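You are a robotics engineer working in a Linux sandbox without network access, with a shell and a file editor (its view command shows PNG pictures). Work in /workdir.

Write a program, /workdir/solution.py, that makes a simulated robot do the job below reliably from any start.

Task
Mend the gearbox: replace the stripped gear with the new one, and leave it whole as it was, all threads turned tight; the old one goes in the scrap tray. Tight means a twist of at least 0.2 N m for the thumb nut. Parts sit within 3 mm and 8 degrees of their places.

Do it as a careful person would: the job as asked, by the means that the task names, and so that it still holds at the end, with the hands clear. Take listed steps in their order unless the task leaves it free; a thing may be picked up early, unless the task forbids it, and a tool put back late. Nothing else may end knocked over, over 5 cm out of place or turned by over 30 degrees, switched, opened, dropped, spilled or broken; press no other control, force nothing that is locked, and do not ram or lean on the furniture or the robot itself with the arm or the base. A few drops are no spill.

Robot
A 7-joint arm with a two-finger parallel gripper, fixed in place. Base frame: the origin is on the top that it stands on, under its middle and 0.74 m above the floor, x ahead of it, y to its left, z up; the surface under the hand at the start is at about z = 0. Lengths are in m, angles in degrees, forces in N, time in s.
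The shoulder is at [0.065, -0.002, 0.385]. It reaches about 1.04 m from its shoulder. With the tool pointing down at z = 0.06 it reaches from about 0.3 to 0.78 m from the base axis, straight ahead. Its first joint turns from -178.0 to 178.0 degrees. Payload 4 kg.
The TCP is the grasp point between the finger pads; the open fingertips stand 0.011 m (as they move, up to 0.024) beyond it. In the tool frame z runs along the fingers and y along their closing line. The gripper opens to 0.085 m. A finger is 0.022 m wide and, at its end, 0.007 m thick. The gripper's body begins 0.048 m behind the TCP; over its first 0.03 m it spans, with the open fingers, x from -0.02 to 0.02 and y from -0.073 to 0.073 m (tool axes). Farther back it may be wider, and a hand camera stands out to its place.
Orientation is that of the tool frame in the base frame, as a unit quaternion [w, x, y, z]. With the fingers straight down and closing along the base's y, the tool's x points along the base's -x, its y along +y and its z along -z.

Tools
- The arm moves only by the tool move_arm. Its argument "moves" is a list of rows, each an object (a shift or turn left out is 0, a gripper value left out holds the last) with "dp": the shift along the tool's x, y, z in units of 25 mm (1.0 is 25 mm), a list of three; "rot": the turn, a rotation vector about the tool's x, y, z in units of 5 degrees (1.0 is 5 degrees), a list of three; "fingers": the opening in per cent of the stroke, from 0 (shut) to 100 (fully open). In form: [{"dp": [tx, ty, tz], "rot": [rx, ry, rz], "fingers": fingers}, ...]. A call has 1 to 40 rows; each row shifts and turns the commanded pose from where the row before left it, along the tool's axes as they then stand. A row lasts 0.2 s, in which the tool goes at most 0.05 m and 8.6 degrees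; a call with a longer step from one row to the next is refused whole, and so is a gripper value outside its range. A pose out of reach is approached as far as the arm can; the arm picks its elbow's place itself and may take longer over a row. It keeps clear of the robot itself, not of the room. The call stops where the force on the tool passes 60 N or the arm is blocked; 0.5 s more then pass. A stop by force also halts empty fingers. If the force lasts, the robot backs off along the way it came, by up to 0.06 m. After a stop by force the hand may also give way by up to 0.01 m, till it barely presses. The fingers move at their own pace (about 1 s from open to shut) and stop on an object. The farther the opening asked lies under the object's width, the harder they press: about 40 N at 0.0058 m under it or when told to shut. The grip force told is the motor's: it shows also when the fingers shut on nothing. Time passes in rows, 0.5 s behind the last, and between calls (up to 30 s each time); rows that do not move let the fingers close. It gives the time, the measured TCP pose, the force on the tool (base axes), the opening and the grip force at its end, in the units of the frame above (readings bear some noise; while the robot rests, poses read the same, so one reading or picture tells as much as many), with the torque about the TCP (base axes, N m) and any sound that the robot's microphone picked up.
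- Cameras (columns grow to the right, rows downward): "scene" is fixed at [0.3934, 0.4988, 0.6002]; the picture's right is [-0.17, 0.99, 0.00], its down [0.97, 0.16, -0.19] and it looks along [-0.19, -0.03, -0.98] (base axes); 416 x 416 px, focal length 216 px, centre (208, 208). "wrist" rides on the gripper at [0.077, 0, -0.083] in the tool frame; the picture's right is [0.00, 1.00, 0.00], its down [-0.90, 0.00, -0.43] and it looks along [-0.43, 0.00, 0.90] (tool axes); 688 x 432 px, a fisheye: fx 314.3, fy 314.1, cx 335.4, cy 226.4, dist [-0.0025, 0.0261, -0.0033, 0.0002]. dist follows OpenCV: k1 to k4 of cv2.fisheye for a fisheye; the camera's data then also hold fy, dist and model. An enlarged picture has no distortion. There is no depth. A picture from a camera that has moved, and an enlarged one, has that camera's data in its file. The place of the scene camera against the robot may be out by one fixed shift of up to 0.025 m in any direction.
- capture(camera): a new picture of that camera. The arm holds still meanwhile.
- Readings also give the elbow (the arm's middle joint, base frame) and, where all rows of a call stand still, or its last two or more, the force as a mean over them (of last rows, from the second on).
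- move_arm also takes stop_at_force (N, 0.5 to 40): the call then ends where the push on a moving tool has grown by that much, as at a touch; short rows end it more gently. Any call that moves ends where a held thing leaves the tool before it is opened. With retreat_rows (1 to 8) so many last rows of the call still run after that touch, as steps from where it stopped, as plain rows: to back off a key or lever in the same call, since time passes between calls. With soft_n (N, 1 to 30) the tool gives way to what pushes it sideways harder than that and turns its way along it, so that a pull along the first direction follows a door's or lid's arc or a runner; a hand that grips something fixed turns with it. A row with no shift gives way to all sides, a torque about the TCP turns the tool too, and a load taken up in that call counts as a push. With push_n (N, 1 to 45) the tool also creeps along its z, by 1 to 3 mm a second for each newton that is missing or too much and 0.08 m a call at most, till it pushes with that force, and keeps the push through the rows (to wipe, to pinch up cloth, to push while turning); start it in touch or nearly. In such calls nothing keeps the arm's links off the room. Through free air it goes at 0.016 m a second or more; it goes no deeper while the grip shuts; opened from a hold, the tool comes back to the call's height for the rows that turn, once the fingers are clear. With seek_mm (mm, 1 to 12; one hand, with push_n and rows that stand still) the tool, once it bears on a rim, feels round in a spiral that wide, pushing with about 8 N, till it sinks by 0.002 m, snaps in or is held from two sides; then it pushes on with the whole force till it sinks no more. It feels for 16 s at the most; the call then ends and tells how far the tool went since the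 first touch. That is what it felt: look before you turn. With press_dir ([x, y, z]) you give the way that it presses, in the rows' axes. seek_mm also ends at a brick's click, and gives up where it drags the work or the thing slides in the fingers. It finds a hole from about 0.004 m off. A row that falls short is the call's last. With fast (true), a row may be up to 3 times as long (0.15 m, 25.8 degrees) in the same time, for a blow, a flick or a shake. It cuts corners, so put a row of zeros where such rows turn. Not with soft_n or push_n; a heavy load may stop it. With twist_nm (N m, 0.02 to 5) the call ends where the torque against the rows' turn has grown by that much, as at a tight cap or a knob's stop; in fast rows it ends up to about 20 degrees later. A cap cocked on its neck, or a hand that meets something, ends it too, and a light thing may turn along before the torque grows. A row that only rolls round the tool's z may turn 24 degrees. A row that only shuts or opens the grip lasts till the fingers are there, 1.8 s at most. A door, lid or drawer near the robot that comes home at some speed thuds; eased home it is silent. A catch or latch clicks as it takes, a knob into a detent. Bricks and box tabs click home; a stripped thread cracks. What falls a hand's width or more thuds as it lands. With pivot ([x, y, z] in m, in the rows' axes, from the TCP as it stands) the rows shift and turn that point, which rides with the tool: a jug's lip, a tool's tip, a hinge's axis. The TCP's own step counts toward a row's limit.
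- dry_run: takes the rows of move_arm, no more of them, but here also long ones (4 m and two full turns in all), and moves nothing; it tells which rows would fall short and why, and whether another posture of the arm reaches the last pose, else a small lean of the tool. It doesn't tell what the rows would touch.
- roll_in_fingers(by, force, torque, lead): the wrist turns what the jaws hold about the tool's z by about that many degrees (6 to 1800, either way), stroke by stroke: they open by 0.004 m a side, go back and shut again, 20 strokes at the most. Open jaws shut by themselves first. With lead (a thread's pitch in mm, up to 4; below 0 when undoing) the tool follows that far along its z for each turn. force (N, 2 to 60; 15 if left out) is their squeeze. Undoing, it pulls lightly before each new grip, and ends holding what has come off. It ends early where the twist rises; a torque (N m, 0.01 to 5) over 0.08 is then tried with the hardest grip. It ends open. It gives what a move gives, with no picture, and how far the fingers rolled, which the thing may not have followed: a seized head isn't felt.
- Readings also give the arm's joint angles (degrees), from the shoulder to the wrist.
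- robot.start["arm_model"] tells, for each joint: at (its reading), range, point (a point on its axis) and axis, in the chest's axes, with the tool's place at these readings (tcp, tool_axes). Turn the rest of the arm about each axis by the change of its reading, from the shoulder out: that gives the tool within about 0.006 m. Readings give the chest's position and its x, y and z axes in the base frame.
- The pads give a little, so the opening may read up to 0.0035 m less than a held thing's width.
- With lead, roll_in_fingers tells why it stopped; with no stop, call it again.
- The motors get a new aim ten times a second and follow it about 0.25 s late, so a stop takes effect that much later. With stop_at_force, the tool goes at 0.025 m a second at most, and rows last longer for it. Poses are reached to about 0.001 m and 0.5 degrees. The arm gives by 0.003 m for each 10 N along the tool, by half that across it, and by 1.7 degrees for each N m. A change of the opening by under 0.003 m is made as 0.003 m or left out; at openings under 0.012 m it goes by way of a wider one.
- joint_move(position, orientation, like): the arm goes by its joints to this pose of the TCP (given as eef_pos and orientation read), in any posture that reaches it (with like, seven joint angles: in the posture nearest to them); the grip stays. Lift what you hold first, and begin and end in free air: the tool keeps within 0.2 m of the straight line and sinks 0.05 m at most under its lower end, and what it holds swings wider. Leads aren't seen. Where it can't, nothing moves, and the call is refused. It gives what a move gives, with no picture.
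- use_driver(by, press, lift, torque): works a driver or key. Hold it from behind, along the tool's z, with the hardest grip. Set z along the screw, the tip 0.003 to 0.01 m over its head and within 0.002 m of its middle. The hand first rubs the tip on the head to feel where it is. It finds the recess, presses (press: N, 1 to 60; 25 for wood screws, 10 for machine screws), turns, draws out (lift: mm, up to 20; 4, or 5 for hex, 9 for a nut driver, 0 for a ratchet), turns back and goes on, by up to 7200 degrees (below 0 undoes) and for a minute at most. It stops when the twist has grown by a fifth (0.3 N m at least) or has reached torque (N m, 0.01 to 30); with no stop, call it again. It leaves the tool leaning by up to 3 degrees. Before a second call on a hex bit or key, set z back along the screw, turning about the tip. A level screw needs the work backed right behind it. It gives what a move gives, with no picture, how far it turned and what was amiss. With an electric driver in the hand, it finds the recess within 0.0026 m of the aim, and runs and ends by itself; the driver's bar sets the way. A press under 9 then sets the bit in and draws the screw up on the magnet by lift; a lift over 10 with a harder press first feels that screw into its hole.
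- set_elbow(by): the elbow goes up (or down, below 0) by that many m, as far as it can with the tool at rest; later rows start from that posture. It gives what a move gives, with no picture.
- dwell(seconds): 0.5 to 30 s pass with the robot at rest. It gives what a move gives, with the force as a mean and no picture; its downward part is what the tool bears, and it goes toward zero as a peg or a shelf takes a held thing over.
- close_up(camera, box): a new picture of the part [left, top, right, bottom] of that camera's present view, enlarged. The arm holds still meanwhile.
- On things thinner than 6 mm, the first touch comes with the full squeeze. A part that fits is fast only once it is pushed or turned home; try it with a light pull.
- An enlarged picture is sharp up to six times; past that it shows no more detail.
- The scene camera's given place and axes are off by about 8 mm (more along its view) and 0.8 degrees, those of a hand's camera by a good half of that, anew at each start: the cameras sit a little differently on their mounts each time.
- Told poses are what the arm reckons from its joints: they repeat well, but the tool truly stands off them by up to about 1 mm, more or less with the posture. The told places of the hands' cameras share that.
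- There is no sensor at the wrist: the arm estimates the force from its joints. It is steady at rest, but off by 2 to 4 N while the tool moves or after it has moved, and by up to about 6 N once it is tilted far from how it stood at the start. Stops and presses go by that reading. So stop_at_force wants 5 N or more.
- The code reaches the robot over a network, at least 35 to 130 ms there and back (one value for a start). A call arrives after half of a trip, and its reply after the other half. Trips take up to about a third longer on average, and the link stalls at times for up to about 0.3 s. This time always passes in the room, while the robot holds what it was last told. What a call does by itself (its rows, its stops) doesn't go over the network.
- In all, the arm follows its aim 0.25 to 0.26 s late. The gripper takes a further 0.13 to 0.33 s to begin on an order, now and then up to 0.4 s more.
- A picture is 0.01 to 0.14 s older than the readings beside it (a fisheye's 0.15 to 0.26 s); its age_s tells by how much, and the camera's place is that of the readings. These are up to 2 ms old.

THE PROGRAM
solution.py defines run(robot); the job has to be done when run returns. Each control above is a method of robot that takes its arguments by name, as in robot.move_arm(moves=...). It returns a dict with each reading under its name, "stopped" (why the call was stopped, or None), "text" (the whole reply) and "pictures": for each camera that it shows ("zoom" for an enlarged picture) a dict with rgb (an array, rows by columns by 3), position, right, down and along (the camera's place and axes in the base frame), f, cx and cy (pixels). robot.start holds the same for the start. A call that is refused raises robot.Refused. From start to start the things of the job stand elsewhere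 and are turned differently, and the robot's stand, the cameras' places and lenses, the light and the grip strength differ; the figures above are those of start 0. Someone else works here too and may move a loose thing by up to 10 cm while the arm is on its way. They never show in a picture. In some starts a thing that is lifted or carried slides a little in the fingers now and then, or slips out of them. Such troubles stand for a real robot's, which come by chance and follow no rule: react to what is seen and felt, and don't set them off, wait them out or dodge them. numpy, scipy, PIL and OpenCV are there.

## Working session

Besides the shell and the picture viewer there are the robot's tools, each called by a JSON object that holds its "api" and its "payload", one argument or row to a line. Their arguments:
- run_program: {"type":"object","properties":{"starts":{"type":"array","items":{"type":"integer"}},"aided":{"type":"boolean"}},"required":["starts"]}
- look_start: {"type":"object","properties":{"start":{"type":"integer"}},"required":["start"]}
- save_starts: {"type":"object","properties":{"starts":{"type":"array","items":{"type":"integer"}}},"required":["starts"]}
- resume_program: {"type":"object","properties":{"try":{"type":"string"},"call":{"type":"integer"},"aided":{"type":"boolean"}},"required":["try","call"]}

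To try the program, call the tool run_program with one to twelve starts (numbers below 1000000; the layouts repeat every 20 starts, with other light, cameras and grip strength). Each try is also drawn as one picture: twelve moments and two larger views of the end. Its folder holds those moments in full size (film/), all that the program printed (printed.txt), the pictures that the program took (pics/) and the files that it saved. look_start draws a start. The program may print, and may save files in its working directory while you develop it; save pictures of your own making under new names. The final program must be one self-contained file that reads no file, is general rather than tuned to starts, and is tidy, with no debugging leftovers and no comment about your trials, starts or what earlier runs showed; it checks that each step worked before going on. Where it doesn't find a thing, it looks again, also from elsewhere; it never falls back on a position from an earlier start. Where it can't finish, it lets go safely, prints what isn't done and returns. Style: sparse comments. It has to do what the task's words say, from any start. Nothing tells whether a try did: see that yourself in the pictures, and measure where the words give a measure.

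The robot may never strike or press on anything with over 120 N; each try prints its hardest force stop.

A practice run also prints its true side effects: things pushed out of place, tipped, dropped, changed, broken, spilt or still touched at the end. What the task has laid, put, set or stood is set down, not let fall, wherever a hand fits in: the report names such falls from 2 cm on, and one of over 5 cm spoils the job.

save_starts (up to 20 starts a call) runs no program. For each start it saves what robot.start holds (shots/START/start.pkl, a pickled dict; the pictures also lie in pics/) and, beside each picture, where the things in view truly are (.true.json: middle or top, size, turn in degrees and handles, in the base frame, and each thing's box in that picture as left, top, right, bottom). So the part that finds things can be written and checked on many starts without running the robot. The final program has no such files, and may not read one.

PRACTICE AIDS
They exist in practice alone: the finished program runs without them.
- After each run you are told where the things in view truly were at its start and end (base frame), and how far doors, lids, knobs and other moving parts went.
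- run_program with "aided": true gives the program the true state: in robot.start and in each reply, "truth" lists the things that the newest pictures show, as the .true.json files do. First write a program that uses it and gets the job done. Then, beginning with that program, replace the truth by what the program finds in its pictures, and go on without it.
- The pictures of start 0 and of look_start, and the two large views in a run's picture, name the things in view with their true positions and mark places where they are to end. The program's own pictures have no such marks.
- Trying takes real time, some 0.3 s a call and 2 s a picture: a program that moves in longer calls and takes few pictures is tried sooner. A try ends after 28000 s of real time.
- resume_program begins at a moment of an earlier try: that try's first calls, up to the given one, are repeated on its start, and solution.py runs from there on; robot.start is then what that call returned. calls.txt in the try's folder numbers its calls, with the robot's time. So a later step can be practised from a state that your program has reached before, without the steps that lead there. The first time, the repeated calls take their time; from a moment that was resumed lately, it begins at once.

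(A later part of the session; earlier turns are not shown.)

```bash
cd /workdir; cat dev/p3_arm.py
```

```text
# ---------------------------------------------------------------- arm

def yaw_of(tool):
    return heading(tool.R[:, 1]) + 90


def upright(tool):
    return Pose(tool.p, hand(yaw_of(tool)))


def fingers(gap):
    return {"fingers": min(100.0, gap / 0.85)}


def roll_rows(angle):
    """Rows that roll a downward tool counter-clockwise, seen from above."""
    n = int(abs(angle) / 23.5) + 1
    return [{"rot": [0, 0, -angle / n / 5]}] * n


class Arm:
    def __init__(self, robot):
        self.robot = robot
        self.fix = np.zeros(6)
        self.holding = 0.0
        self.read(robot.start)
        model = robot.start["arm_model"]
        joints = 1000 * (np.array(model["point"] + [model["tcp"]]) + robot.start["chest position"])
        self.shoulder = joints[0] * FLAT + joints[1] * UP
        self.upper, self.fore, self.last = norm(np.diff(joints[1::2], axis=0), axis=1)
        self.lens = View(robot.start["pictures"]["wrist"], self.fix, self.pose)

    def read(self, reply):
        w, x, y, z = reply["orientation"]
        self.pose = self.aim = Pose(1000 * np.array(reply["eef_pos"]), Rotation.from_quat([x, y, z, w]).as_matrix())
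        self.gap = 1000 * reply["opening"]
        self.joints = reply["joint angles"]
        self.force = np.array(reply["ft_force"])
        self.stopped = reply["stopped"] or ""
        if self.holding and ("left the tool" in self.stopped or self.gap < self.holding - 4):
            self.holding = 0.0
            raise Dropped("it slipped out of the fingers")

    def azimuth(self, p):
        return heading(p - self.shoulder)

    def distance(self, p):
        return norm((p - self.shoulder) * FLAT)

    def roll(self):
        wound = self.joints[4] + self.joints[6]
        return wound + wrap(yaw_of(self.pose) - self.azimuth(self.pose.p) - wound)

    def posture(self, tool):
        """The joint angles for this pose with the elbow straight up."""
        wrist, u, f = tool([0, 0, -self.last]) - self.shoulder, self.upper, self.fore
        bend = np.arccos(np.clip((wrist @ wrist - u * u - f * f) / (2 * u * f), -1, 1))
        pitch = np.arctan2(norm(wrist[:2]), wrist[2]) - np.arctan2(f * np.sin(bend), u + f * np.cos(bend))
        pitch, bend = np.degrees([pitch, bend])
        R = (turn(UP, heading(wrist)) @ turn(SIDE, pitch + bend)).T @ tool.R
        return np.array([heading(wrist), pitch, 0, bend, -heading(R[:, 2]), tilt_of(R), heading(R[2])])

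    def steep(self, tool):
        return tilt_of(-tool.R) > 30 and self.distance(tool.p) < 690

    def at_ease(self, tool):
        """Whether the arm comes down to this pose well away from its limits and from a straight wrist."""
        above, level = tool.shifted(120 * UP), upright(tool).R
        way = [tool, above] + [Pose(above.p, level @ turn(rotvec(level.T @ tool.R), share))
                               for share in (0, 0.2, 0.4, 0.7) if self.steep(tool)]
        q = np.abs([self.posture(pose) for pose in way])
        if tilt_of(-tool.R) < 10:
            return q[1, 3] > 15 and abs(wrap(yaw_of(tool) - self.azimuth(tool.p))) < 150
        return ((q >= [0, 0, 0, 20, 0, 18, 0]) & (q < [170, 112, 1, 138, 110, 105, 164])).all()

    def send(self, rows, **options):
        for i in range(0, len(rows), 40):
            self.read(self.robot.move_arm(moves=rows[i:i + 40], **options))
            if self.stopped:
                break

    def rows(self, goal, step):
        start = self.aim
        swing = wrap(self.azimuth(goal.p) - self.azimuth(start.p))
        spin = wrap(yaw_of(goal) - self.azimuth(goal.p)) - self.roll() + swing
        rest = rotvec((turn(UP, spin) @ start.R).T @ goal.R)
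        n = int(max(norm(goal.p - start.p) / step, (abs(spin) + norm(rest)) / 8)) + 1
        poses = [Pose(start.p + s * (goal.p - start.p), turn(UP, s * spin) @ start.R @ turn(rest, s))
                 for s in np.linspace(0, 1, n + 1)]
        return [{"dp": (a.local(b.p) / 25).tolist(), "rot": (rotvec(a.R.T @ b.R) / 5).tolist()}
                for a, b in zip(poses, poses[1:])]

    def go(self, goal, step=40, gap=None, rest=0, touch=None):
        """Goes straight to the goal. With touch, ends at that force and tells whether it did."""
        rows = self.rows(goal, step) + [{}] * rest
        if gap is not None:
            rows[0].update(fingers(gap))
        self.send(rows, **({"stop_at_force": touch} if touch else {}))
        if self.stopped and touch:
            return True
        if self.stopped or norm(self.pose.p - goal.p) > 8:
            raise Trouble(f"the arm didn't get there: {self.stopped or 'out of reach'}")
        if norm(self.pose.p - goal.p) < 2:
            self.aim = Pose(goal.p + 0.4 * (self.pose.p - goal.p), goal.R @ turn(rotvec(goal.R.T @ self.pose.R), 0.4))
        return False

    def rise(self, z, **options):
        return z > self.pose.p[2] + 2 and self.go(self.aim.shifted(UP * (z - self.aim.p[2])), **options)

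    def travel(self, goal, height, step=40, gap=None):
        """Goes to the goal by way of this height of the TCP; leans steeply only on the spot."""
        if norm((goal.p - self.pose.p) * FLAT) > 10 or norm(rotvec(goal.R.T @ self.pose.R)) > 10:
            self.rise(height, step=step)
            if self.steep(self.aim):
                self.go(upright(self.aim))
            self.untwist()
            above = goal.shifted(UP * max(height - goal.p[2], 0))
            if self.steep(goal):
                self.go(upright(above), step, gap)
                self.raise_elbow()
            if goal.p[2] < height - 2:
                self.go(above, step, gap)
        self.go(goal, step, gap, rest=2)

    def untwist(self):
        """Turns a flipped forearm back, at a pose where the wrist is nearly straight and the hand hardly swings."""
        if abs(self.joints[4]) > 110:
            azimuth = self.azimuth(self.pose.p)
            tool = Pose(self.shoulder * FLAT + toward(azimuth) * 450 + UP * 300, hand(azimuth, 28))
            self.rise(300)
            self.send(self.rows(tool, 25))
            self.read(self.robot.joint_move(position=(tool.p / 1000).tolist(), like=self.posture(tool).tolist(),
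                                            orientation=np.roll(Rotation.from_matrix(tool.R).as_quat(), 1).tolist()))

    def grip(self, gap):
        aim, self.holding = self.aim, 0.0
        self.send([fingers(gap)])
        if not self.stopped:
            self.aim = aim

    def raise_elbow(self):
        if abs(self.joints[2]) > 15:
            self.read(self.robot.set_elbow(by=0.3))

    def picture(self):
        return View(self.robot.capture(camera="wrist")["pictures"]["wrist"], self.fix, self.pose, self.gap)

    def zoom(self, point, radius):
        self.lens.set_fix(self.fix)
        point = self.lens.tool(self.pose.local(point))
        size = np.array(self.lens.rgb.shape[1::-1])
        half = int(np.clip(self.lens.scale(point) * radius, 45, size.min() // 2))
        u, v = np.clip(self.lens.pixel(point), half, size - half).astype(int).tolist()
        reply = self.robot.close_up(camera="wrist", box=[u - half, v - half, u + half, v + half])
        return View(reply["pictures"]["zoom"], self.fix, self.pose, self.gap)
```

```bash
cd /workdir; cat dev/p4_bench.py
```

```text
# ---------------------------------------------------------------- bench

MATCH = 0.27
SURVEY_HEIGHT = 370.0


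class Bench:
    """What is known of the things on the bench, and the looking that keeps it so."""

    def __init__(self, arm):
        self.arm = arm
        self.gearbox = Thing("gearbox", CLOSED, "red", (70, 13, 0))
        self.tray = Thing("scrap tray", TRAY, "red", (62, 52, 0))
        self.old = Thing("stripped gear", GEAR, "yellow", (0, 0, 23), (-40, 34), 59, 16)
        self.new = Thing("new gear", GEAR, "light", (0, 0, 23), (-40, 34), 59, 16)
        self.black = Thing("black gear", BLACK, "dark", (0, 0, 25), (0, 43), 52, 16)
        self.blue = Thing("blue gear", BLUE, "blue", (0, 0, 25), (40, 52), 33.5, 22)
        self.disc = Thing("encoder disc", DISC, "light", (0, 0, 24), (40, 70), 29, 18)
        self.bridge = Thing("bridge", BRIDGE, "red", (98, 13, 0), (0, 85), 27, 28)
        self.nuts = [Thing("thumb nut", NUT, "yellow", (0, 0, 11), (x, 89), 27.5, 26.8) for x in (-STUD_X, STUD_X)]
        self.fitted = self.nuts + [self.bridge, self.disc, self.blue, self.black, self.old]
        self.things = self.fitted + [self.new, self.tray]
        self.box = self.chart = self.yaw = None
        self.surveyed = False
        self.taken, self.mistaken = [], []

    def seat(self, part):
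        return self.box @ standing([part.seat[0], 0, part.seat[1]])

    def yaws(self, limit):
        return about(self.yaw, range(0, limit, 15))

    def others(self, thing):
        return [t for t in self.things if t is not thing and t.pose is not None]

    def bodies(self, thing):
        return [(FRAME, self.box)] * bool(self.box) + [(t.solids, t.pose) for t in self.others(thing)]

    def first_views(self):
        arm = self.arm
        arm.rise(SURVEY_HEIGHT)
        azimuth = arm.azimuth(arm.pose.p)
        for r, yaw, lean in ((340, 0, 10), (340, 50, 15), (340, -50, 15), (420, 0, 28), (340, 90, 20), (340, -90, 20)):
            yield Pose(arm.shoulder * FLAT + toward(azimuth) * r + UP * SURVEY_HEIGHT, hand(azimuth + yaw, lean))

    def views(self, centre, near=None):
        """Tool poses that overlook the bench round the centre; the first suits the point near best."""
        azimuth, r = self.arm.azimuth(centre), max(self.arm.distance(centre), 420)
        over = standing(self.arm.shoulder * FLAT + toward(azimuth) * r + UP * SURVEY_HEIGHT, azimuth)
        leans = (22, 0) if near is not None and over.local(near)[0] > 60 else (0, 22)
        return [Pose(over([0, y, 0]), hand(azimuth + yaw, lean)) for y, yaw, lean in
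                ((0, 0, leans[0]), (0, 0, leans[1]), (120, -40, 15), (-120, 40, 15), (120, 60, 0), (-120, -60, 0))]

    def overlook(self, pose):
        self.arm.travel(pose, 200, gap=85)
        self.arm.raise_elbow()
        view = self.arm.picture()
        if self.chart:
            self.chart.add(view)
        return view

    def over_box(self, view, point, margin):
        return bool(self.box) and PLATE.inside(self.box.local(view.on_level(view.pixel(point), 33)), margin)

    def guesses(self, thing, view, point, yaw=0.0):
        """The poses that the thing may have if it shows at this point of the view."""
        if thing is self.gearbox:
            return [standing(point * FLAT, yaw + turned) for turned in (0, -2.5, 2.5, -5, 5)]
        if thing.round:
            turns = thing.stances()
        else:
            turns = [turn(UP, yaw + across + turned) for turned in (0, -2.5, 2.5, -5, 5)
                     for across in ((0, 90) if thing is self.tray else (0,))]
        levels = [0, 33, 60, 88] if self.surveyed and thing is not self.tray and self.over_box(view, point, 25) else [0]
        return [thing.resting(view.on_level(view.pixel(point), z + min(thing.middle[2], 12)) * FLAT + UP * z, R)
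                for z in levels for R in turns]

    def on_bench(self, thing, point):
        return thing in (self.gearbox, self.tray) or self.chart.read(self.chart.unknown, point)[0] < 8

    def plausible(self, thing, view, pose, share):
        """Whether a match can be this thing: of its colour, outside the others, and not a lookalike behind it."""
        if thing is self.gearbox:
            return share > MATCH
        body = pose(thing.body)
        if any(within(solids, at.local(body), -1.5).mean() > 0.25 for solids, at in self.bodies(thing)):
            return False
        alike = [view.pixel(t.pose(t.body)) for t in self.others(thing) if t.colour == thing.colour]
        behind = alike and (KDTree(np.vstack(alike)).query(view.pixel(body))[0] < 3 * view.scale(pose.p)).mean() > 0.5
        need = 0.52 if behind and thing.round else MATCH + 0.07 * thing.round
        if view.ranges is not None and view.shows(body).mean() < 0.4:
            return False
        return share > need and off_colour(view, thing, pose) < 0.25 and self.on_bench(thing, pose.p)

    def spot(self, thing, view, near):
        """Looks for the thing in this view, enlarging the likely places one by one."""
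        ruled_out = self.mistaken + [t.pose.p for t in self.others(thing) if t.round]
        found = [(norm((point - near) * FLAT) / 500 - score, point, yaw, self.over_box(view, point, 8))
                 for score, point, yaw in blots(view, thing, 92 if thing is self.gearbox else 10)
                 if self.on_bench(thing, point) and all(norm(p - point) > 18 for p in ruled_out)]
        for _, point, yaw, crowded in sorted(found, key=lambda blot: blot[0] + blot[3])[:6]:
            if crowded and (thing is self.tray or not self.surveyed):
                break
            close = self.arm.zoom(point, thing.radius + 25)
            if crowded:
                close.screen(self.bodies(thing), point)
            rise, tilt = 8 if crowded or not self.box else 2, 6 if thing.round else 1
            pose, share = recognise(close, thing, self.guesses(thing, view, point, yaw), 20, 1.0,
                                    [8, 8, rise, tilt, tilt, 3])
            if self.plausible(thing, close, pose, share):
                thing.pose = pose
                if thing is self.tray:
                    self.chart.explain(thing)
                return True
        return False

    def search(self, thing, near, views=None):
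        thing.pose = None
        for pose in views or self.views(self.box.p, near):
            if self.spot(thing, self.overlook(pose), near):
                return
        self.mistaken.clear()
        raise Trouble(f"the {thing.name} is not to be seen")

    def confirm(self, thing, reach=12, in_the_way=(), fallen=False):
        """Looks closely where the thing should be, from where the hand is, and mends its pose."""
        pose, middle = thing.pose, thing.pose(thing.middle)
        close = self.arm.zoom(middle, thing.radius + reach + 3)
        close.blocks += in_the_way
        guesses = [pose] if thing.round else [Pose(pose.p, turn(UP, a) @ pose.R) for a in (0, -2, 2, -4, 4)]
        if fallen:
            close.screen(self.bodies(thing), middle)
        if fallen and thing.round:
            guesses += [thing.resting(middle * FLAT + UP * thing.level(pose), R) for R in thing.stances()]
        pose, share = recognise(close, thing, guesses, reach, 0.8, [5, 5, 3, 5, 5, 3])
        seen = share > MATCH and off_colour(close, thing, pose) < 0.3
        thing.pose = Pose(pose.p, trued(trued(pose.R, UP, 4), -UP, 8)) if seen else None
        return seen

    def find_gearbox(self):
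        arm, gearbox = self.arm, self.gearbox
        self.search(gearbox, arm.pose.p, self.first_views())
        self.search(gearbox, gearbox.pose.p, self.views(gearbox.pose.p))
        centre, azimuth = gearbox.pose.p * FLAT, arm.azimuth(gearbox.pose.p)
        self.yaw = azimuth + wrap(2 * (heading(gearbox.pose.R[:, 0]) - azimuth)) / 2
        views = []
        for yaw, z in ((0, 200), (-100, 190), (100, 190), (0, 170)):
            arm.go(Pose(centre + UP * z, hand(self.yaw + yaw)), rest=2)
            views.insert(0, arm.zoom(centre + UP * 95, 130))
        arm.fix, box = calibrate(views, standing(centre, self.yaw), self.nuts[0])
        wheel = np.array([[-40 + 21 * np.cos(a), 21 * np.sin(a) * side, 41] for a in np.linspace(1, 2.1, 8)
                          for side in (-1, 1)])
        ends = [box, box @ standing(np.zeros(3), 180)]
        self.box = max(ends, key=lambda end: sum(
            (view.sample(view.log, view.pixel(end(wheel))[None]) @ [1, 0, -1]).sum() for view in views))
        self.chart = Chart(self.box)
        for part in self.fitted:
            part.pose = self.seat(part)

    def survey(self):
        for n, pose in enumerate(self.views(self.box.p)):
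            view = self.overlook(pose)
            missing = [t for t in (self.tray, self.new) if t.pose is None and not self.spot(t, view, self.box.p)]
            if n and not missing:
                self.surveyed = True
                return
        raise Trouble(f"the {missing[0].name} is not to be seen")

    def clear(self, tool, gap, part, margin, above):
        """Whether the hand comes down to this pose, by way of the one above, without meeting anything but the part."""
        P = tool(hand_points(gap))
        behind = P[(self.box.local(P)[:, 1] > 0) & (P[:, 2] < 280)]
        way = above.p - tool.p
        if P[:, 2].min() < 0.5 or any((behind[:, 2] + s[2] < 2.2 * (
                self.chart.read(self.chart.unknown, behind + s) + 3 * margin)).any() for s in (0 * way, way)):
            return False
        P = np.vstack([P + shift for shift in (0 * way, way / 3, way * 2 / 3, way, way + 30 * UP)])
        return not any(within(solids, pose.local(P[P[:, 2] < 115]), margin).any() for solids, pose in self.bodies(part))

    def places(self, part, near):
        """Free places for the part on the bench, the handiest first."""
        spots = floor_grid(np.zeros(3), 300)[::4, ::4].reshape(-1, 3)
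        spots = self.box(spots[np.abs(spots[:, 1]) < 185])
        row = [0] if part.round else np.linspace(-85, 85, 7)
        P = spots[:, None] + np.outer(row, self.box.R[:, 0])
        need = part.blot[1] + part.blot[2] + 24
        free = (self.chart.read(self.chart.free, P) > need).all(1)
        free &= ~FRAME[0].inside(self.box.local(P), need + 8).any(1)
        for thing in self.others(part):
            free &= (thing.distance(P) > max(need, 40)).all(1)
        for place in self.taken:
            free &= (norm(P - place, axis=-1) > need + 30).all(1)
        r = norm((spots - self.arm.shoulder) * FLAT, axis=1)
        cost = norm((spots - near) * FLAT, axis=1) + 200 * (self.box.local(spots)[:, 1] > 40)
        cost += 2 * np.maximum(400 - r, 0) + 2 * np.maximum(self.chart.read(self.chart.unknown, spots) + 125, 0)
        free &= (r > 310) & (r < 680)
        return spots[free][np.argsort(cost[free])]


def calibrate(views, box, nut):
    """The camera's true place on the hand and the gearbox's pose, from views all round it."""
    marks = []
    for view in views:
        for x in (-STUD_X, STUD_X):
            guess = box @ standing([x, 0, nut.seat[1]])
            if view.shows(guess(nut.middle)[None], 25)[0]:
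                pose, share = recognise(view, nut, [guess], 18, 0.6, [5, 5, 8, 1, 1, 1])
                if share > MATCH:
                    marks.append((view, [x, 0, nut.seat[1] + 17], view.pixel(pose([0, 0, 17]))))
    if len(marks) < len(views) + 1:
        raise Trouble("the gearbox's nuts are not clear to see")

    def place(x):
        slips = np.r_[0, 0, 0, x[9:]].reshape(-1, 3)
        for view, slip in zip(views, slips):
            view.set_fix(x[:6] + np.r_[slip, 0, 0, 0])
        return box @ standing([x[6], x[7], 0], x[8])

    def misses(x):
        pose = place(x)
        miss = [(view.pixel(pose(P)) - uv) / view.scale(pose(P)) for view, P, uv in marks]
        return np.r_[np.ravel(miss) / 0.3, x / sigma]

    sigma = np.r_[5, 5, 6, 0.5, 0.5, 0.5, 20, 20, 10, [0.4] * 3 * (len(views) - 1)]
    rough = least_squares(misses, np.zeros(len(sigma)), loss="soft_l1").x
    x, share, _ = refine(views, CLOSED, place, sigma, start=rough)
    if share < MATCH:
        raise Trouble("the gearbox doesn't look as it should")
    return x[:6], place(x)
```

```bash
cd /workdir; cat dev/p5_job.py
```

```text
# ---------------------------------------------------------------- job

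TRAVEL = 118.0  # a carried part's lowest point clears the gearbox at this height
HOVER = 45.0
STROKE = 290.0
ROOM = (5, 24, 0), (1.5, 14, 0), (0, 8, 0), (0, 8, 4)  # margin, spare opening and extra height of a grip
BACK_LEAN, FORE_LEAN = 38.0, 70.0  # leaning any farther brings the camera or the gripper down to the bench


def tipped(yaw, tilt):
    return turn(UP, yaw) @ turn(SIDE, -tilt)


def backed(tool, by=HOVER):
    return tool.shifted(8 * UP - (by - 8) * tool.R[:, 2])


def skew(R):
    """The tilt that a part, held with these axes in the tool frame, has when the tool points straight down."""
    return np.degrees(np.arctan2(-R[0, 2], -R[2, 2]))


def askew(R):
    """Whether a part so held has its axis toward a finger."""
    return abs(R[1, 2]) > 0.3


def least_tilt(R):
    """The tilt nearest to upright that a part so held can be given by leaning the hand."""
    return min((wrap(skew(R) + lean) for lean in (np.clip(-skew(R), -BACK_LEAN, FORE_LEAN), FORE_LEAN)), key=abs)


class Job:
    def __init__(self, robot):
        self.robot = robot
        self.arm = Arm(robot)
        self.bench = Bench(self.arm)
        self.untouched = list(self.bench.fitted)
        self.part = self.held = self.last_seen = None
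        self.todo = ["finding the parts"]

    def grasp(self, part, pose, yaw, lean):
        """The tool pose and the width for gripping the part when it lies in this pose."""
        R, centre, width = hand(yaw, lean), pose([0, 0, part.grip - 15]), part.width
        if askew(R.T @ pose.R):
            across = (part.skin - part.middle) @ pose.R.T @ R[:, 1]
            centre, width = pose(part.middle) + R[:, 1] * (across.max() + across.min()) / 2, np.ptp(across)
        elif part.round and tilt_of(pose.R) > (135 if part.middle[2] > 15 else 70):
            wheel = max(part.solids, key=lambda s: s.r)
            centre, width = pose([0, 0, (wheel.z0 + wheel.z1) / 2]), 2 * wheel.r
        tool, floor = Pose(centre - 15 * R[:, 2], R), part.level(pose) + 2
        tips = hand_points(round(width + 3))
        tips = tips[tips[:, 2] > -20]
        for _ in range(15):
            if tool(tips)[:, 2].min() > floor and not within(part.solids, pose.local(tool(tips)), 0.5).any():
                break
            tool = tool.shifted(UP)
        return tool, width

    def grips(self, part, pose):
        """Lists of yaws and leans with which to grip the part, the best first."""
        tilt, azimuth, r = tilt_of(pose.R), self.arm.azimuth(pose.p), self.arm.distance(pose.p)
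        lean = 0 if 250 < r < 700 else np.degrees(np.arcsin(np.clip((r - np.clip(r, 290, 675)) / 320, -0.5, 0.7)))
        yaws = self.bench.yaws(135)
        if not part.round:
            if tilt < 35:
                yield [(azimuth + wrap(2 * (heading(pose.R[:, 0]) - azimuth)) / 2, lean)]
            return
        if tilt < 10:
            yield [(yaw, lean) for yaw in (about(azimuth, (0, 15, 30)) if lean else yaws)]

        def cost(grip):
            R = hand(*grip).T @ pose.R
            return 20 * (abs(skew(R)) > 5) + abs(least_tilt(R)) + 0.3 * abs(grip[1]) + abs(wrap(grip[0] - azimuth)) / 20

        along = [heading(side * pose.R[:, 2]) for side in (1, -1)] if 10 <= tilt < 165 else yaws
        leans = {0, 20, -20, 35, -min(tilt, BACK_LEAN), min(tilt, FORE_LEAN - 5)}
        for options in (sorted(product(along, leans), key=cost), product(yaws, (0, 20, 35))):
            yield [(yaw, lean) for yaw, lean in options
                   if self.arm.at_ease(Pose(pose(part.middle) - 15 * hand(yaw, lean)[:, 2], hand(yaw, lean)))]

    def plan(self, part, pose):
        """The best free way to grip the part: tool pose, width and opening."""
        for grips in self.grips(part, pose):
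            grasps = [self.grasp(part, pose, yaw, lean) for yaw, lean in grips]
            for (margin, spare, higher), (tool, width) in product(ROOM, grasps):
                tool, gap = tool.shifted(higher * UP), min(round(width + spare), 85)
                if self.bench.clear(tool, gap, part, margin, backed(tool)):
                    return tool, width, gap
        raise Trouble(f"there is no way to grip the {part.name}")

    def check_grip(self, part, width, slack=4):
        if not width - slack < self.arm.gap < width + slack:
            self.arm.grip(width + 12)
            raise Trouble(f"the fingers missed the {part.name}")

    def close_on(self, part, width):
        arm = self.arm
        arm.grip(0)
        self.held = arm.pose.inverse() @ part.pose
        self.check_grip(part, width, width - 5 if askew(self.held.R) else 4)
        if not askew(self.held.R):
            axis = (arm.pose.R[2] if tilt_of(part.pose.R) < 10 else self.held.R[:, 2]) * [1, 0, 1]
            axis /= norm(axis)
            middle = self.held(part.middle) * [1, 0, 1]
            self.held = Pose(middle - axis * part.middle[2], np.array([np.cross(axis, SIDE), -SIDE, axis]).T)
        self.part, part.pose, arm.holding = part, None, arm.gap

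    def height(self, *others):
        """The height of the TCP at which the hand and its load clear the gearbox, also with these other axes."""
        depths = [self.part.depth(R @ self.held.R) - R[2] @ self.held.p
                  for R in (self.arm.pose.R, *others) if self.arm.holding]
        return TRAVEL + max([26] + depths)

    def pull(self, goal):
        if self.arm.go(goal, step=8, touch=22):
            raise Stuck(f"the {self.part.name} doesn't come free")

    def lift(self):
        short = self.height() - self.arm.aim.p[2]
        if short > 2:
            self.pull(self.arm.aim.shifted(short * UP))

    def let_go(self):
        arm, part = self.arm, self.part
        part.pose = arm.pose @ self.held
        arm.grip(arm.gap + 16)
        arm.rise(arm.pose.p[2] + HOVER, step=15, rest=2)

    def on_stud(self, part):
        x, y, z = self.bench.box.local(part.pose.p)
        return part in self.bench.nuts and np.hypot(abs(x) - STUD_X, y) < 5 and z > 80 and tilt_of(part.pose.R) < 12

    def pick(self, part):
        """Finds the part and lifts it in whatever grip it allows."""
        arm, bench = self.arm, self.bench
        known = part in self.untouched
        self.untouched = [p for p in self.untouched if p is not part]
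        fallen = False
        for _ in range(6):
            lost = part.pose is None
            fallen |= lost
            if lost:
                bench.search(part, self.last_seen)
            self.last_seen = part.pose(part.middle)
            if self.on_stud(part):
                self.unscrew(part)
                return self.lift()
            tool, width, gap = self.plan(part, part.pose)
            arm.travel(backed(tool), self.height(), gap=gap)
            arm.raise_elbow()
            if not known:
                if not bench.confirm(part, fallen=fallen):
                    bench.mistaken += [self.last_seen] * lost
                    continue
                tool, width, gap = self.plan(part, part.pose)
                if norm(backed(tool).p - arm.pose.p) > 16 or norm(rotvec(tool.R.T @ arm.pose.R)) > 12:
                    continue
                arm.go(backed(tool, HOVER - 10), gap=gap)
            try:
                if arm.go(tool, step=8, touch=12):
                    raise Trouble(f"the fingers met something at the {part.name}")
                self.close_on(part, width)
            except Trouble:
                arm.go(backed(arm.pose), step=10, touch=22)
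                raise
            if tilt_of(-tool.R) > 10:
                self.pull(arm.aim.shifted(8 * UP))
                self.pull(backed(tool))
            return self.lift()
        raise Trouble(f"the {part.name} can't be made out from close by")

    def fetch(self, part):
        """Lifts the part in a straight grip; sets it down and grips it anew as often as that takes."""
        for _ in range(7):
            if self.arm.holding:
                self.lift()
            else:
                self.pick(part)
            if tilt_of(-self.held.R) < 6 and norm(self.held.p - [0, 0, part.grip]) < 11:
                return
            self.park(part)
        raise Trouble(f"the {part.name} can't be set upright")

    def inspect(self):
        """Sees how the part now sits between the fingers."""
        arm, part = self.arm, self.part
        pads = Pose(np.array([0, 0, 15.0]), np.eye(3))
        guesses = [arm.pose @ Pose(pads.p + [0, 0, slid], turn(SIDE, pitch)) @ pads.inverse() @ self.held
                   for slid in (0, 6, 12, -6) for pitch in (0, 7, -7, 15, -15)]
        close = arm.zoom(guesses[0](part.middle), part.radius + 10)
        pose, share = recognise(close, part, guesses, 9, 0.6, [4, 4, 4, 0.7, 5, 0.7])
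        if share > MATCH:
            self.held = arm.pose.inverse() @ Pose(pose.p, trued(pose.R, guesses[0].R[:, 2], 2.5))

    def descend(self, goal, force):
        """Lets the part down toward the goal till it bears; returns how far over the goal that is."""
        tool = goal @ self.held.inverse()
        self.arm.go(tool.shifted(-6 * UP), step=4, touch=force)
        return (self.arm.pose @ self.held).p[2] - goal.p[2]

    def hover(self, goal, clearance):
        """Brings the part over the goal and looks at it; tells whether it has kept its angle in the fingers."""
        arm, tool, before = self.arm, goal @ self.held.inverse(), skew(self.held.R)
        arm.travel(tool.shifted(UP * (clearance + 14)), self.height(tool.R, hand(0)), step=25)
        arm.raise_elbow()
        self.inspect()
        return abs(wrap(skew(self.held.R) - before)) < 4

    def can_right(self, part, pose):
        """Whether the part, lying so, can be gripped in a way that brings it nearer to upright."""
        with suppress(Trouble):
            R = self.plan(part, pose)[0].R.T @ pose.R
            return not askew(R) and part.settle(abs(least_tilt(R)) + 5) < tilt_of(pose.R) - 10
        return False

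    def resting_place(self, part):
        """A free place for the held part, as upright as this grip allows, and the tilt that it will take there."""
        arm, bench, tilt = self.arm, self.bench, least_tilt(self.held.R)
        rest = part.settle(abs(tilt) + 5)
        spots = bench.places(part, arm.pose.p)
        for spot in spots if abs(skew(self.held.R)) < 25 else spots[::4]:
            for yaw in bench.yaws(120) if part.round else [bench.yaw]:
                goal = part.resting(spot, tipped(yaw, np.copysign(max(abs(tilt), rest), tilt)))
                tool = goal @ self.held.inverse()
                if not arm.at_ease(tool) or not bench.clear(tool.shifted(6 * UP), arm.gap + 16, part, 8,
                                                            tool.shifted(HOVER * UP)):
                    continue
                if not rest or self.can_right(part, part.resting(spot, tipped(yaw, np.copysign(rest, tilt)))):
                    return goal, rest
        raise Trouble(f"there is no place to put the {part.name}")

    def put_aside(self, part):
        """Sets a part down in the open, however it is held."""
        arm, bench = self.arm, self.bench
        for spot in bench.places(part, arm.pose.p):
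            tool = Pose(spot + 25 * UP, hand(arm.azimuth(spot)))
            if bench.clear(tool, 85, part, 15, tool.shifted(HOVER * UP)):
                arm.travel(tool.shifted(UP * (2 * part.radius)), self.height(tool.R) + 15, step=25)
                arm.go(tool, step=4, touch=6)
                self.let_go()
                part.pose, self.last_seen = None, spot
                return
        raise Trouble(f"there is no place to put the {part.name}")

    def park(self, part):
        if askew(self.held.R):
            return self.put_aside(part)
        goal, rest = self.resting_place(part)
        if not self.hover(goal, 45):
            goal, rest = self.resting_place(part)
        self.arm.travel((goal @ self.held.inverse()).shifted(UP * 45), self.height(hand(0)), step=10)
        if not -4.5 < self.descend(goal, 6) < 7:
            self.bench.taken.append(goal.p * FLAT)
            raise Trouble(f"the place for the {part.name} isn't free")
        self.let_go()
        self.last_seen = part.pose.p
        falls = rest or tilt_of(goal.R) > 10
        part.pose = None if falls else standing(part.pose.p * FLAT, heading(part.pose.R[:, 0]))

    def scrap(self, gear):
        arm, bench, tray = self.arm, self.bench, self.bench.tray
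        if tray.pose is not None:
            self.last_seen = tray.pose.p
            self.hover(standing(tray.pose.p, bench.yaw), TRAVEL)
            load = self.held(gear.skin)
            bench.confirm(tray, 35, [Block(load.min(0), load.max(0))])
        if tray.pose is None:
            self.park(gear)
            bench.search(tray, self.last_seen)
            raise Trouble("the scrap tray had been moved")
        goal = standing(tray.pose.p * FLAT + 4 * UP, bench.yaw)
        arm.travel((goal @ self.held.inverse()).shifted(40 * UP), self.height(), step=25)
        if self.descend(goal, 6) > 8:
            raise Trouble("the gear met something in the scrap tray")
        self.let_go()

    def scrapped(self):
        bench = self.bench
        for thing in (bench.tray, bench.old):
            bench.search(thing, thing.pose.p)
        return (np.abs(bench.tray.pose.local(bench.old.pose(bench.old.middle))) < [50, 40, 45]).all()

    def mount(self, part):
        arm, bench = self.arm, self.bench
        seat, nut = bench.seat(part), part in bench.nuts
        top = STUD_TOP if nut or part is bench.bridge else SHAFT_TOP
        goal = standing(seat.p * FLAT + UP * THREAD_TOP, arm.azimuth(seat.p)) if nut else standing(seat.p, bench.yaw)
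        self.hover(goal, top - goal.p[2] + 5)
        if abs(skew(self.held.R)) > 12:
            raise Trouble(f"the {part.name} has turned in the fingers")
        arm.go((goal @ self.held.inverse()).shifted(UP * (top - goal.p[2] + 5)), step=10)
        for tries_left in (2, 1, 0):
            if self.descend(goal, 8 if tries_left == 2 else 12) < 2.5:
                break
            if not tries_left:
                raise Trouble(f"the {part.name} doesn't go home")
            arm.send([{}] * 3, push_n=8, seek_mm=4)
            goal = Pose((arm.pose @ self.held).p * FLAT + goal.p * UP, goal.R)
        if nut:
            self.screw_on(part)
        else:
            self.let_go()
        part.pose = seat
        if not bench.confirm(part, 8) or norm(part.pose.p - seat.p) > 3 or tilt_of(part.pose.R) > 6:
            raise Trouble(f"the {part.name} doesn't sit in its place")
        part.pose = seat

    def wind_up(self, nut, foot, roll):
        """Brings the open fingers round the nut, with the wrist rolled for the next stroke."""
        arm = self.arm
        tool = Pose(foot + UP * nut.grip, hand(arm.azimuth(foot) + roll))
        arm.send([fingers(nut.width + 8)] + roll_rows(roll - arm.roll()))
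        if norm(arm.pose.p - tool.p) > 1 and arm.go(tool, step=8, touch=15):
            raise Trouble("the fingers met something at the thumb nut")

    def unscrew(self, nut):
        arm, local = self.arm, self.bench.box.local(nut.pose.p)
        foot = self.bench.box([np.copysign(STUD_X, local[0]), 0, local[2]])
        arm.travel(Pose(foot + UP * (nut.grip + 32), hand(arm.azimuth(foot))), TRAVEL + 26, gap=nut.width + 12)
        arm.raise_elbow()
        for _ in range(14):
            self.wind_up(nut, foot, -STROKE / 2)
            arm.send([fingers(0)] + roll_rows(STROKE))
            self.check_grip(nut, nut.width)
            z = arm.pose.p[2]
            arm.send([{"dp": [0, 0, -2 / 25]}] * 2 + [{}] * 2)
            if arm.pose.p[2] - z > 2.7 and abs(arm.force[2]) < 5.5:
                nut.pose = standing(arm.pose.p - UP * nut.grip)
                return self.close_on(nut, nut.width)
            arm.go(arm.pose.shifted(UP * (z - arm.pose.p[2])))
            foot[2] = min(foot[2] + PITCH * STROKE / 360, THREAD_TOP + 1)
        arm.grip(nut.width + 12)
        raise Trouble("the thumb nut doesn't come off")

    def screw_on(self, nut):
        arm, seat = self.arm, self.bench.seat(nut)
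        foot = seat.p * FLAT + UP * THREAD_TOP
        nut.pose = standing(foot)
        arm.grip(nut.width + 8)
        arm.go(Pose(foot + UP * nut.grip, hand(arm.azimuth(foot))))
        for _ in range(18):
            self.wind_up(nut, foot, STROKE / 2)
            arm.send([fingers(0), {"dp": [0, 0, 1.2 / 25]}] + roll_rows(-STROKE), twist_nm=0.25)
            self.check_grip(nut, nut.width)
            foot[2] = max(foot[2] - PITCH * (STROKE / 2 - arm.roll()) / 360, seat.p[2])
            if arm.stopped and foot[2] < seat.p[2] + 2:
                arm.read(self.robot.roll_in_fingers(by=60, force=40, torque=0.3, lead=PITCH))
                if "twist" in arm.stopped:
                    arm.grip(nut.width + 12)
                    return arm.rise(arm.pose.p[2] + HOVER, step=15, rest=2)
        arm.grip(nut.width + 12)
        raise Trouble("the thumb nut doesn't get tight")

    def persist(self, step, part):
        """Fetches the part and does the step with it; after a mishap, looks again and starts over."""
        arm = self.arm
        for _ in range(10):
            try:
                self.fetch(part)
                return step(part)
            except (Trouble, self.robot.Refused) as trouble:
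                print(f"{part.name}: {trouble}")
                if isinstance(trouble, Dropped):
                    arm.grip(part.width + 12)
                    self.last_seen = arm.pose.p
                elif isinstance(trouble, Stuck):
                    self.let_go()
                if not arm.holding:
                    part.pose = None
        raise Trouble(f"the {part.name} can't be managed")

    def work(self):
        bench = self.bench
        bench.find_gearbox()
        bench.survey()
        steps = [(f"taking off the {part.name}", self.park, part) for part in bench.fitted[:-1]]
        steps += [("scrapping the stripped gear", self.scrap, bench.old)]
        steps += [(f"fitting the {part.name}", self.mount, part)
                  for part in [bench.new, bench.black, bench.blue, bench.disc, bench.bridge] + bench.nuts]
        self.todo = [text for text, _, _ in steps] + ["checking the scrap tray"]
        for _, step, part in steps:
            self.persist(step, part)
            self.todo.pop(0)
        for _ in range(3):
            if self.scrapped():
                return self.todo.clear()
            self.persist(self.scrap, bench.old)

    def withdraw(self):
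        """Puts down whatever is still held, on the spot if need be, and lifts the hand clear."""
        arm = self.arm
        steps = [self.lift, lambda: self.park(self.part)] * 3
        steps += [lambda: arm.go(arm.pose.shifted(-UP * arm.pose.p[2]), step=4, touch=6), self.let_go]
        for step in steps:
            with suppress(Trouble, self.robot.Refused):
                if arm.holding:
                    step()
        with suppress(Trouble, self.robot.Refused):
            arm.rise(250)


def run(robot):
    job = Job(robot)
    try:
        job.work()
    except Exception as trouble:
        print(f"Stopped: {trouble}.")
    job.withdraw()
    print("Not done: " + "; ".join(job.todo) + "." if job.todo else "The gearbox is mended.")
```

```bash
cd /workdir; cat dev/h.py; cat dev/x4.py; cat dev/mk.sh; cat dev/s.sh; cat dev/l.sh; cat dev/ed.py; ls dev runs | head -150
```

```text
# ---- dev harness
import pickle, traceback, time, sys
np.set_printoptions(precision=1, suppress=True, linewidth=200)
LOG = open('log.txt', 'w')
def log(*a):
    LOG.write(' '.join(str(x) for x in a) + '\n'); LOG.flush()
_print = print
def print(*a):
    log('PRINT', *a); _print(*a)
TN = {'bridge': 'bearing bridge', 'gearbox': 'bearing bridge', 'scrap tray': 'scrap'}
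class Proxy:
    def __init__(s, r): s.r = r; s.start = r.start; s.Refused = r.Refused; s.o = r.start; s.n = 0; s.k = 0
    def __getattr__(s, name):
        def call(**kw):
            s.n += 1
            who = '<'.join(f.name for f in traceback.extract_stack()[-2::-1] if f.name not in ('send', 'go', 'call', 'run', 'work', 'persist', '<module>', '_run'))[:44]
            try: o = getattr(s.r, name)(**kw)
            except s.Refused as e: log(s.n, name, 'REFUSED', e); raise
            s.o = o
            if name in ('capture', 'close_up'):
                s.pic = list(o['pictures'].values())[0]
                if name == 'capture': s.save('wide')
            else:
                opt = {k: v for k, v in kw.items() if k != 'moves'}
                ex = [l for l in o['text'].split('\n') if l.split(':')[0] not in KNOWN and not (o['stopped'] and l.startswith('stopped'))]
                log(s.n, f"{o['t']:.0f}", name if name != 'move_arm' else '', who, opt or '', 'p', np.array(o['eef_pos']) * 1000, 'F', o['ft_force'], 'Mz', o['moment'][2], 'gap', round(o['opening'] * 1000, 1), 'q', np.array(o['joint angles']).astype(int), (o['stopped'] or '')[:70], ex or '')
            return o
        return call
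    def save(s, tag, **more):
        s.k += 1; a = s.job.arm; b = s.job.bench.box
        pickle.dump(dict(pic=s.pic, p=a.pose.p, R=a.pose.R, gap=a.gap, fix=a.fix, truth=s.o.get('truth'), box=b and (b.p, b.R), **more), open('%03d_%s.pkl' % (s.k, tag), 'wb'))
    def true(s, thing, p):
        T = [t for t in s.o.get('truth') or [] if t['name'] == TN.get(thing.name, thing.name)]
        if not T: return None, None
        t = min(T, key=lambda t: norm(np.array(t.get('centre', t.get('top'))) * 1000 - p))
        return np.array(t.get('centre', t.get('top'))) * 1000, t
KNOWN = ['t', 'eef_pos', 'orientation', 'ft_force', 'mean force', 'moment', 'opening', 'gripper_force', 'joint angles', 'elbow', "joints allow a turn about the tool's z of", 'chest position', 'chest axes']
_recognise, _calibrate, _run = recognise, calibrate, run
def recognise(view, thing, guesses, reach, grain, sigma):
    t0 = time.process_time(); pose, share = _recognise(view, thing, guesses, reach, grain, sigma)
    who = sys._getframe(1).f_code.co_name
    if who in ('calibrate',): return pose, share
    PX.save(who + '_' + thing.name.replace(' ', '')[:8], name=thing.name, guesses=[(g.p, g.R) for g in guesses], args=(reach, grain, sigma), pose=(pose.p, pose.R), share=share)
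    c, t = PX.true(thing, pose(thing.middle)); c = c if c is None else c + UP * {'gearbox': -25, 'scrap tray': 10}.get(thing.name, 0)
    log('  SEE', PX.k, who, thing.name, 'share %.2f' % share, pose.p, 'tilt %.0f' % tilt_of(pose.R), 'dguess', pose.p - guesses[0].p, *(() if c is None else ('ERR', pose(thing.middle) - c, 'tilt', t.get('tilt'), 'yaw', t.get('yaw'))), '%.1fs' % (time.process_time() - t0))
    return pose, share
def calibrate(views, box, nut):
    fix, box = _calibrate(views, box, nut); log('CAL', np.round(fix, 2).tolist(), box.p, '%.2f' % heading(box.R[:, 0])); return fix, box
_init = Job.__init__
def _i(self, robot): robot.job = self; _init(self, robot)
Job.__init__ = _i
_work0 = Job.work
def _w(self):
    try: _work0(self)
    except Trouble: raise
    except Exception: log(traceback.format_exc()); _print('EXCEPTION', traceback.format_exc()[-300:]); raise
Job.work = _w
def run(robot):
    global PX
    PX = Proxy(robot)
    try: _run(PX)
    except Exception: log(traceback.format_exc()); _print('EXCEPTION', traceback.format_exc()[-300:])


# test fixture: lets parts fall on the way (even starts) or lays them badly (odd starts)
import os
START = int(os.getcwd().split('start')[-1]); RNG = np.random.default_rng(START); DONE = set()
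_hover = Job.hover
def _h(self, goal, clearance):
    arm, part = self.arm, self.part
    who = sys._getframe(1).f_code.co_name; key = (id(part), who)
    first = key not in DONE and sys._getframe(2).f_code.co_name == 'persist'; DONE.add(key)
    if first and START % 2 == 0 and RNG.random() < (0.45 if part.name != 'thumb nut' else 0.0 if who == 'park' else 0.3):
        tool = goal @ self.held.inverse(); s = RNG.uniform(0.05, 1)
        mid = Pose(arm.pose.p + s * (tool.p - arm.pose.p) * FLAT, arm.pose.R @ turn([RNG.uniform(-6, 6), RNG.uniform(-6, 6), 0]))
        rows = arm.rows(mid, 25) + [{}]; rows[max(0, len(rows) - 4)] = dict(rows[max(0, len(rows) - 4)], **fingers(arm.gap + 8))
        arm.holding = 0.0; arm.send(rows); log('INJECT drop', part.name, who, 'local', self.bench.box.local(arm.pose.p))
        raise Dropped('test drop')
    if first and START % 2 == 1 and who == 'park' and part.round and part.name != 'thumb nut' and RNG.random() < 0.9:
        lean0 = 0 if part.middle[2] > 15 else -38
        if lean0:
            self.park(part); az = arm.azimuth(part.pose.p)
            for yaw in about(az, range(0, 135, 15)):
                tool, width = self.grasp(part, part.pose, yaw, lean0)
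                if arm.at_ease(tool) and self.bench.clear(tool, width + 24, part, 5, backed(tool)): break
            arm.travel(tool.shifted(UP * 45), 150, gap=width + 24); arm.go(tool, step=8); self.close_on(part, width); self.lift()
        spots = self.bench.places(part, self.bench.box([RNG.uniform(-150, 150), -150, 0]))
        for spot in spots[::3]:
            for yaw in self.bench.yaws(120):
                tool = Pose(spot + UP * 48, hand(yaw, 74))
                if arm.at_ease(tool) and self.bench.clear(tool, 50, part, 8, backed(tool)):
                    arm.travel(tool, 175); arm.grip(arm.gap + 25); arm.rise(120); log('INJECT lay', part.name, 'local', self.bench.box.local(arm.pose.p))
                    raise Dropped('test lay')
    return _hover(self, goal, clearance)
Job.hover = _h
#!/bin/bash
# mk.sh [extra files]: build solution.py from the parts
cd /workdir/dev; cat p0_head.py p1_shapes.py p2_vision.py p3_arm.py p4_bench.py p5_job.py "$@" > ../solution.py; python3 -m py_compile ../solution.py && wc -l ../solution.py
#!/bin/bash
# s.sh run_dir: only sightings, mishaps and grips
grep -E "SEE|PRINT|INJECT|close_on|descend|REFUSED|out of reach, .*row [0-9]* \(|untwist" "$@" | /workdir/dev/l.sh | sed -e 's/dguess \[[^]]*\] //; s/ yaw [-0-9.]* [0-9.]*s//; s/ F \[[^]]*\] Mz [-0-9.]*//; s/{.stop_at_force.: [0-9]*} //; s/<pick<fetch//; s/thumb nut/nut/' | cut -c1-150
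#!/bin/bash
sed -e 's/the commanded pose is now the measured one//; s/stopped in row [0-9]*: the force on the tool changed by as much as was as[a-z]*/TOUCH/; s/<_run_code.*_module[a-z_]*//; s/<_run_[a-z_<]*//; s/<_r[a-z_]* / /; s/<_ / /; s/  */ /g; s/\[ /[/g; s/ ]/]/g' "$@"
def sub(f, a, b, n=1):
    s = open(f).read(); assert s.count(a) >= 1, (f, a[:60]); open(f, 'w').write(s.replace(a, b) if n == 0 else s.replace(a, b, n))
def between(f, a, b, new):
    s = open(f).read(); i = s.index(a); j = s.index(b, i); open(f, 'w').write(s[:i] + new + s[j:])
P0, P1, P2, P3, P4, P5 = ('/workdir/dev/p%s.py' % n for n in ('0_head', '1_shapes', '2_vision', '3_arm', '4_bench', '5_job'))
dev:
base.py
e1.py
e2.py
e3.py
e4.py
e5.py
e6.py
e7.py
e8.py
ed.py
fix.pkl
h.py
l.sh
m.py
mk.sh
off.py
p0_head.py
p1_shapes.py
p2_vision.py
p3_arm.py
p4_bench.py
p5_job.py
s.sh
slips.py
t1.py
t10.py
t11.py
t12.py
t13.py
t14.py
t15.py
t16.py
t2.py
t3.py
t4.py
t5.py
t6.py
t7.py
t8.py
t9.py
tl.py
x1.py
x2.py
x3.py
x4.py

runs:
002_start3
003_start3
004_start3
005_start1
005_start2
005_start3
006_start3
007_start1
007_start2
007_start3
008_start1
008_start2
009_start0
009_start10
009_start12
009_start13
009_start15
009_start16
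009_start4
009_start6
009_start7
009_start9
010_start0
010_start13
010_start15
010_start18
010_start3
010_start7
011_start0
011_start13
011_start15
011_start18
011_start3
011_start7
012_start1
012_start14
012_start8
013_start0
013_start12
013_start13
013_start15
013_start16
013_start3
013_start4
013_start6
013_start7
013_start8
014_start0
014_start3
015_start10
015_start11
015_start17
015_start18
015_start19
015_start2
015_start24
015_start32
015_start34
015_start35
015_start5
015_start9
016_start10
016_start11
016_start17
016_start18
016_start2
016_start24
016_start32
016_start34
016_start40
016_start46
016_start5
016_start9
```

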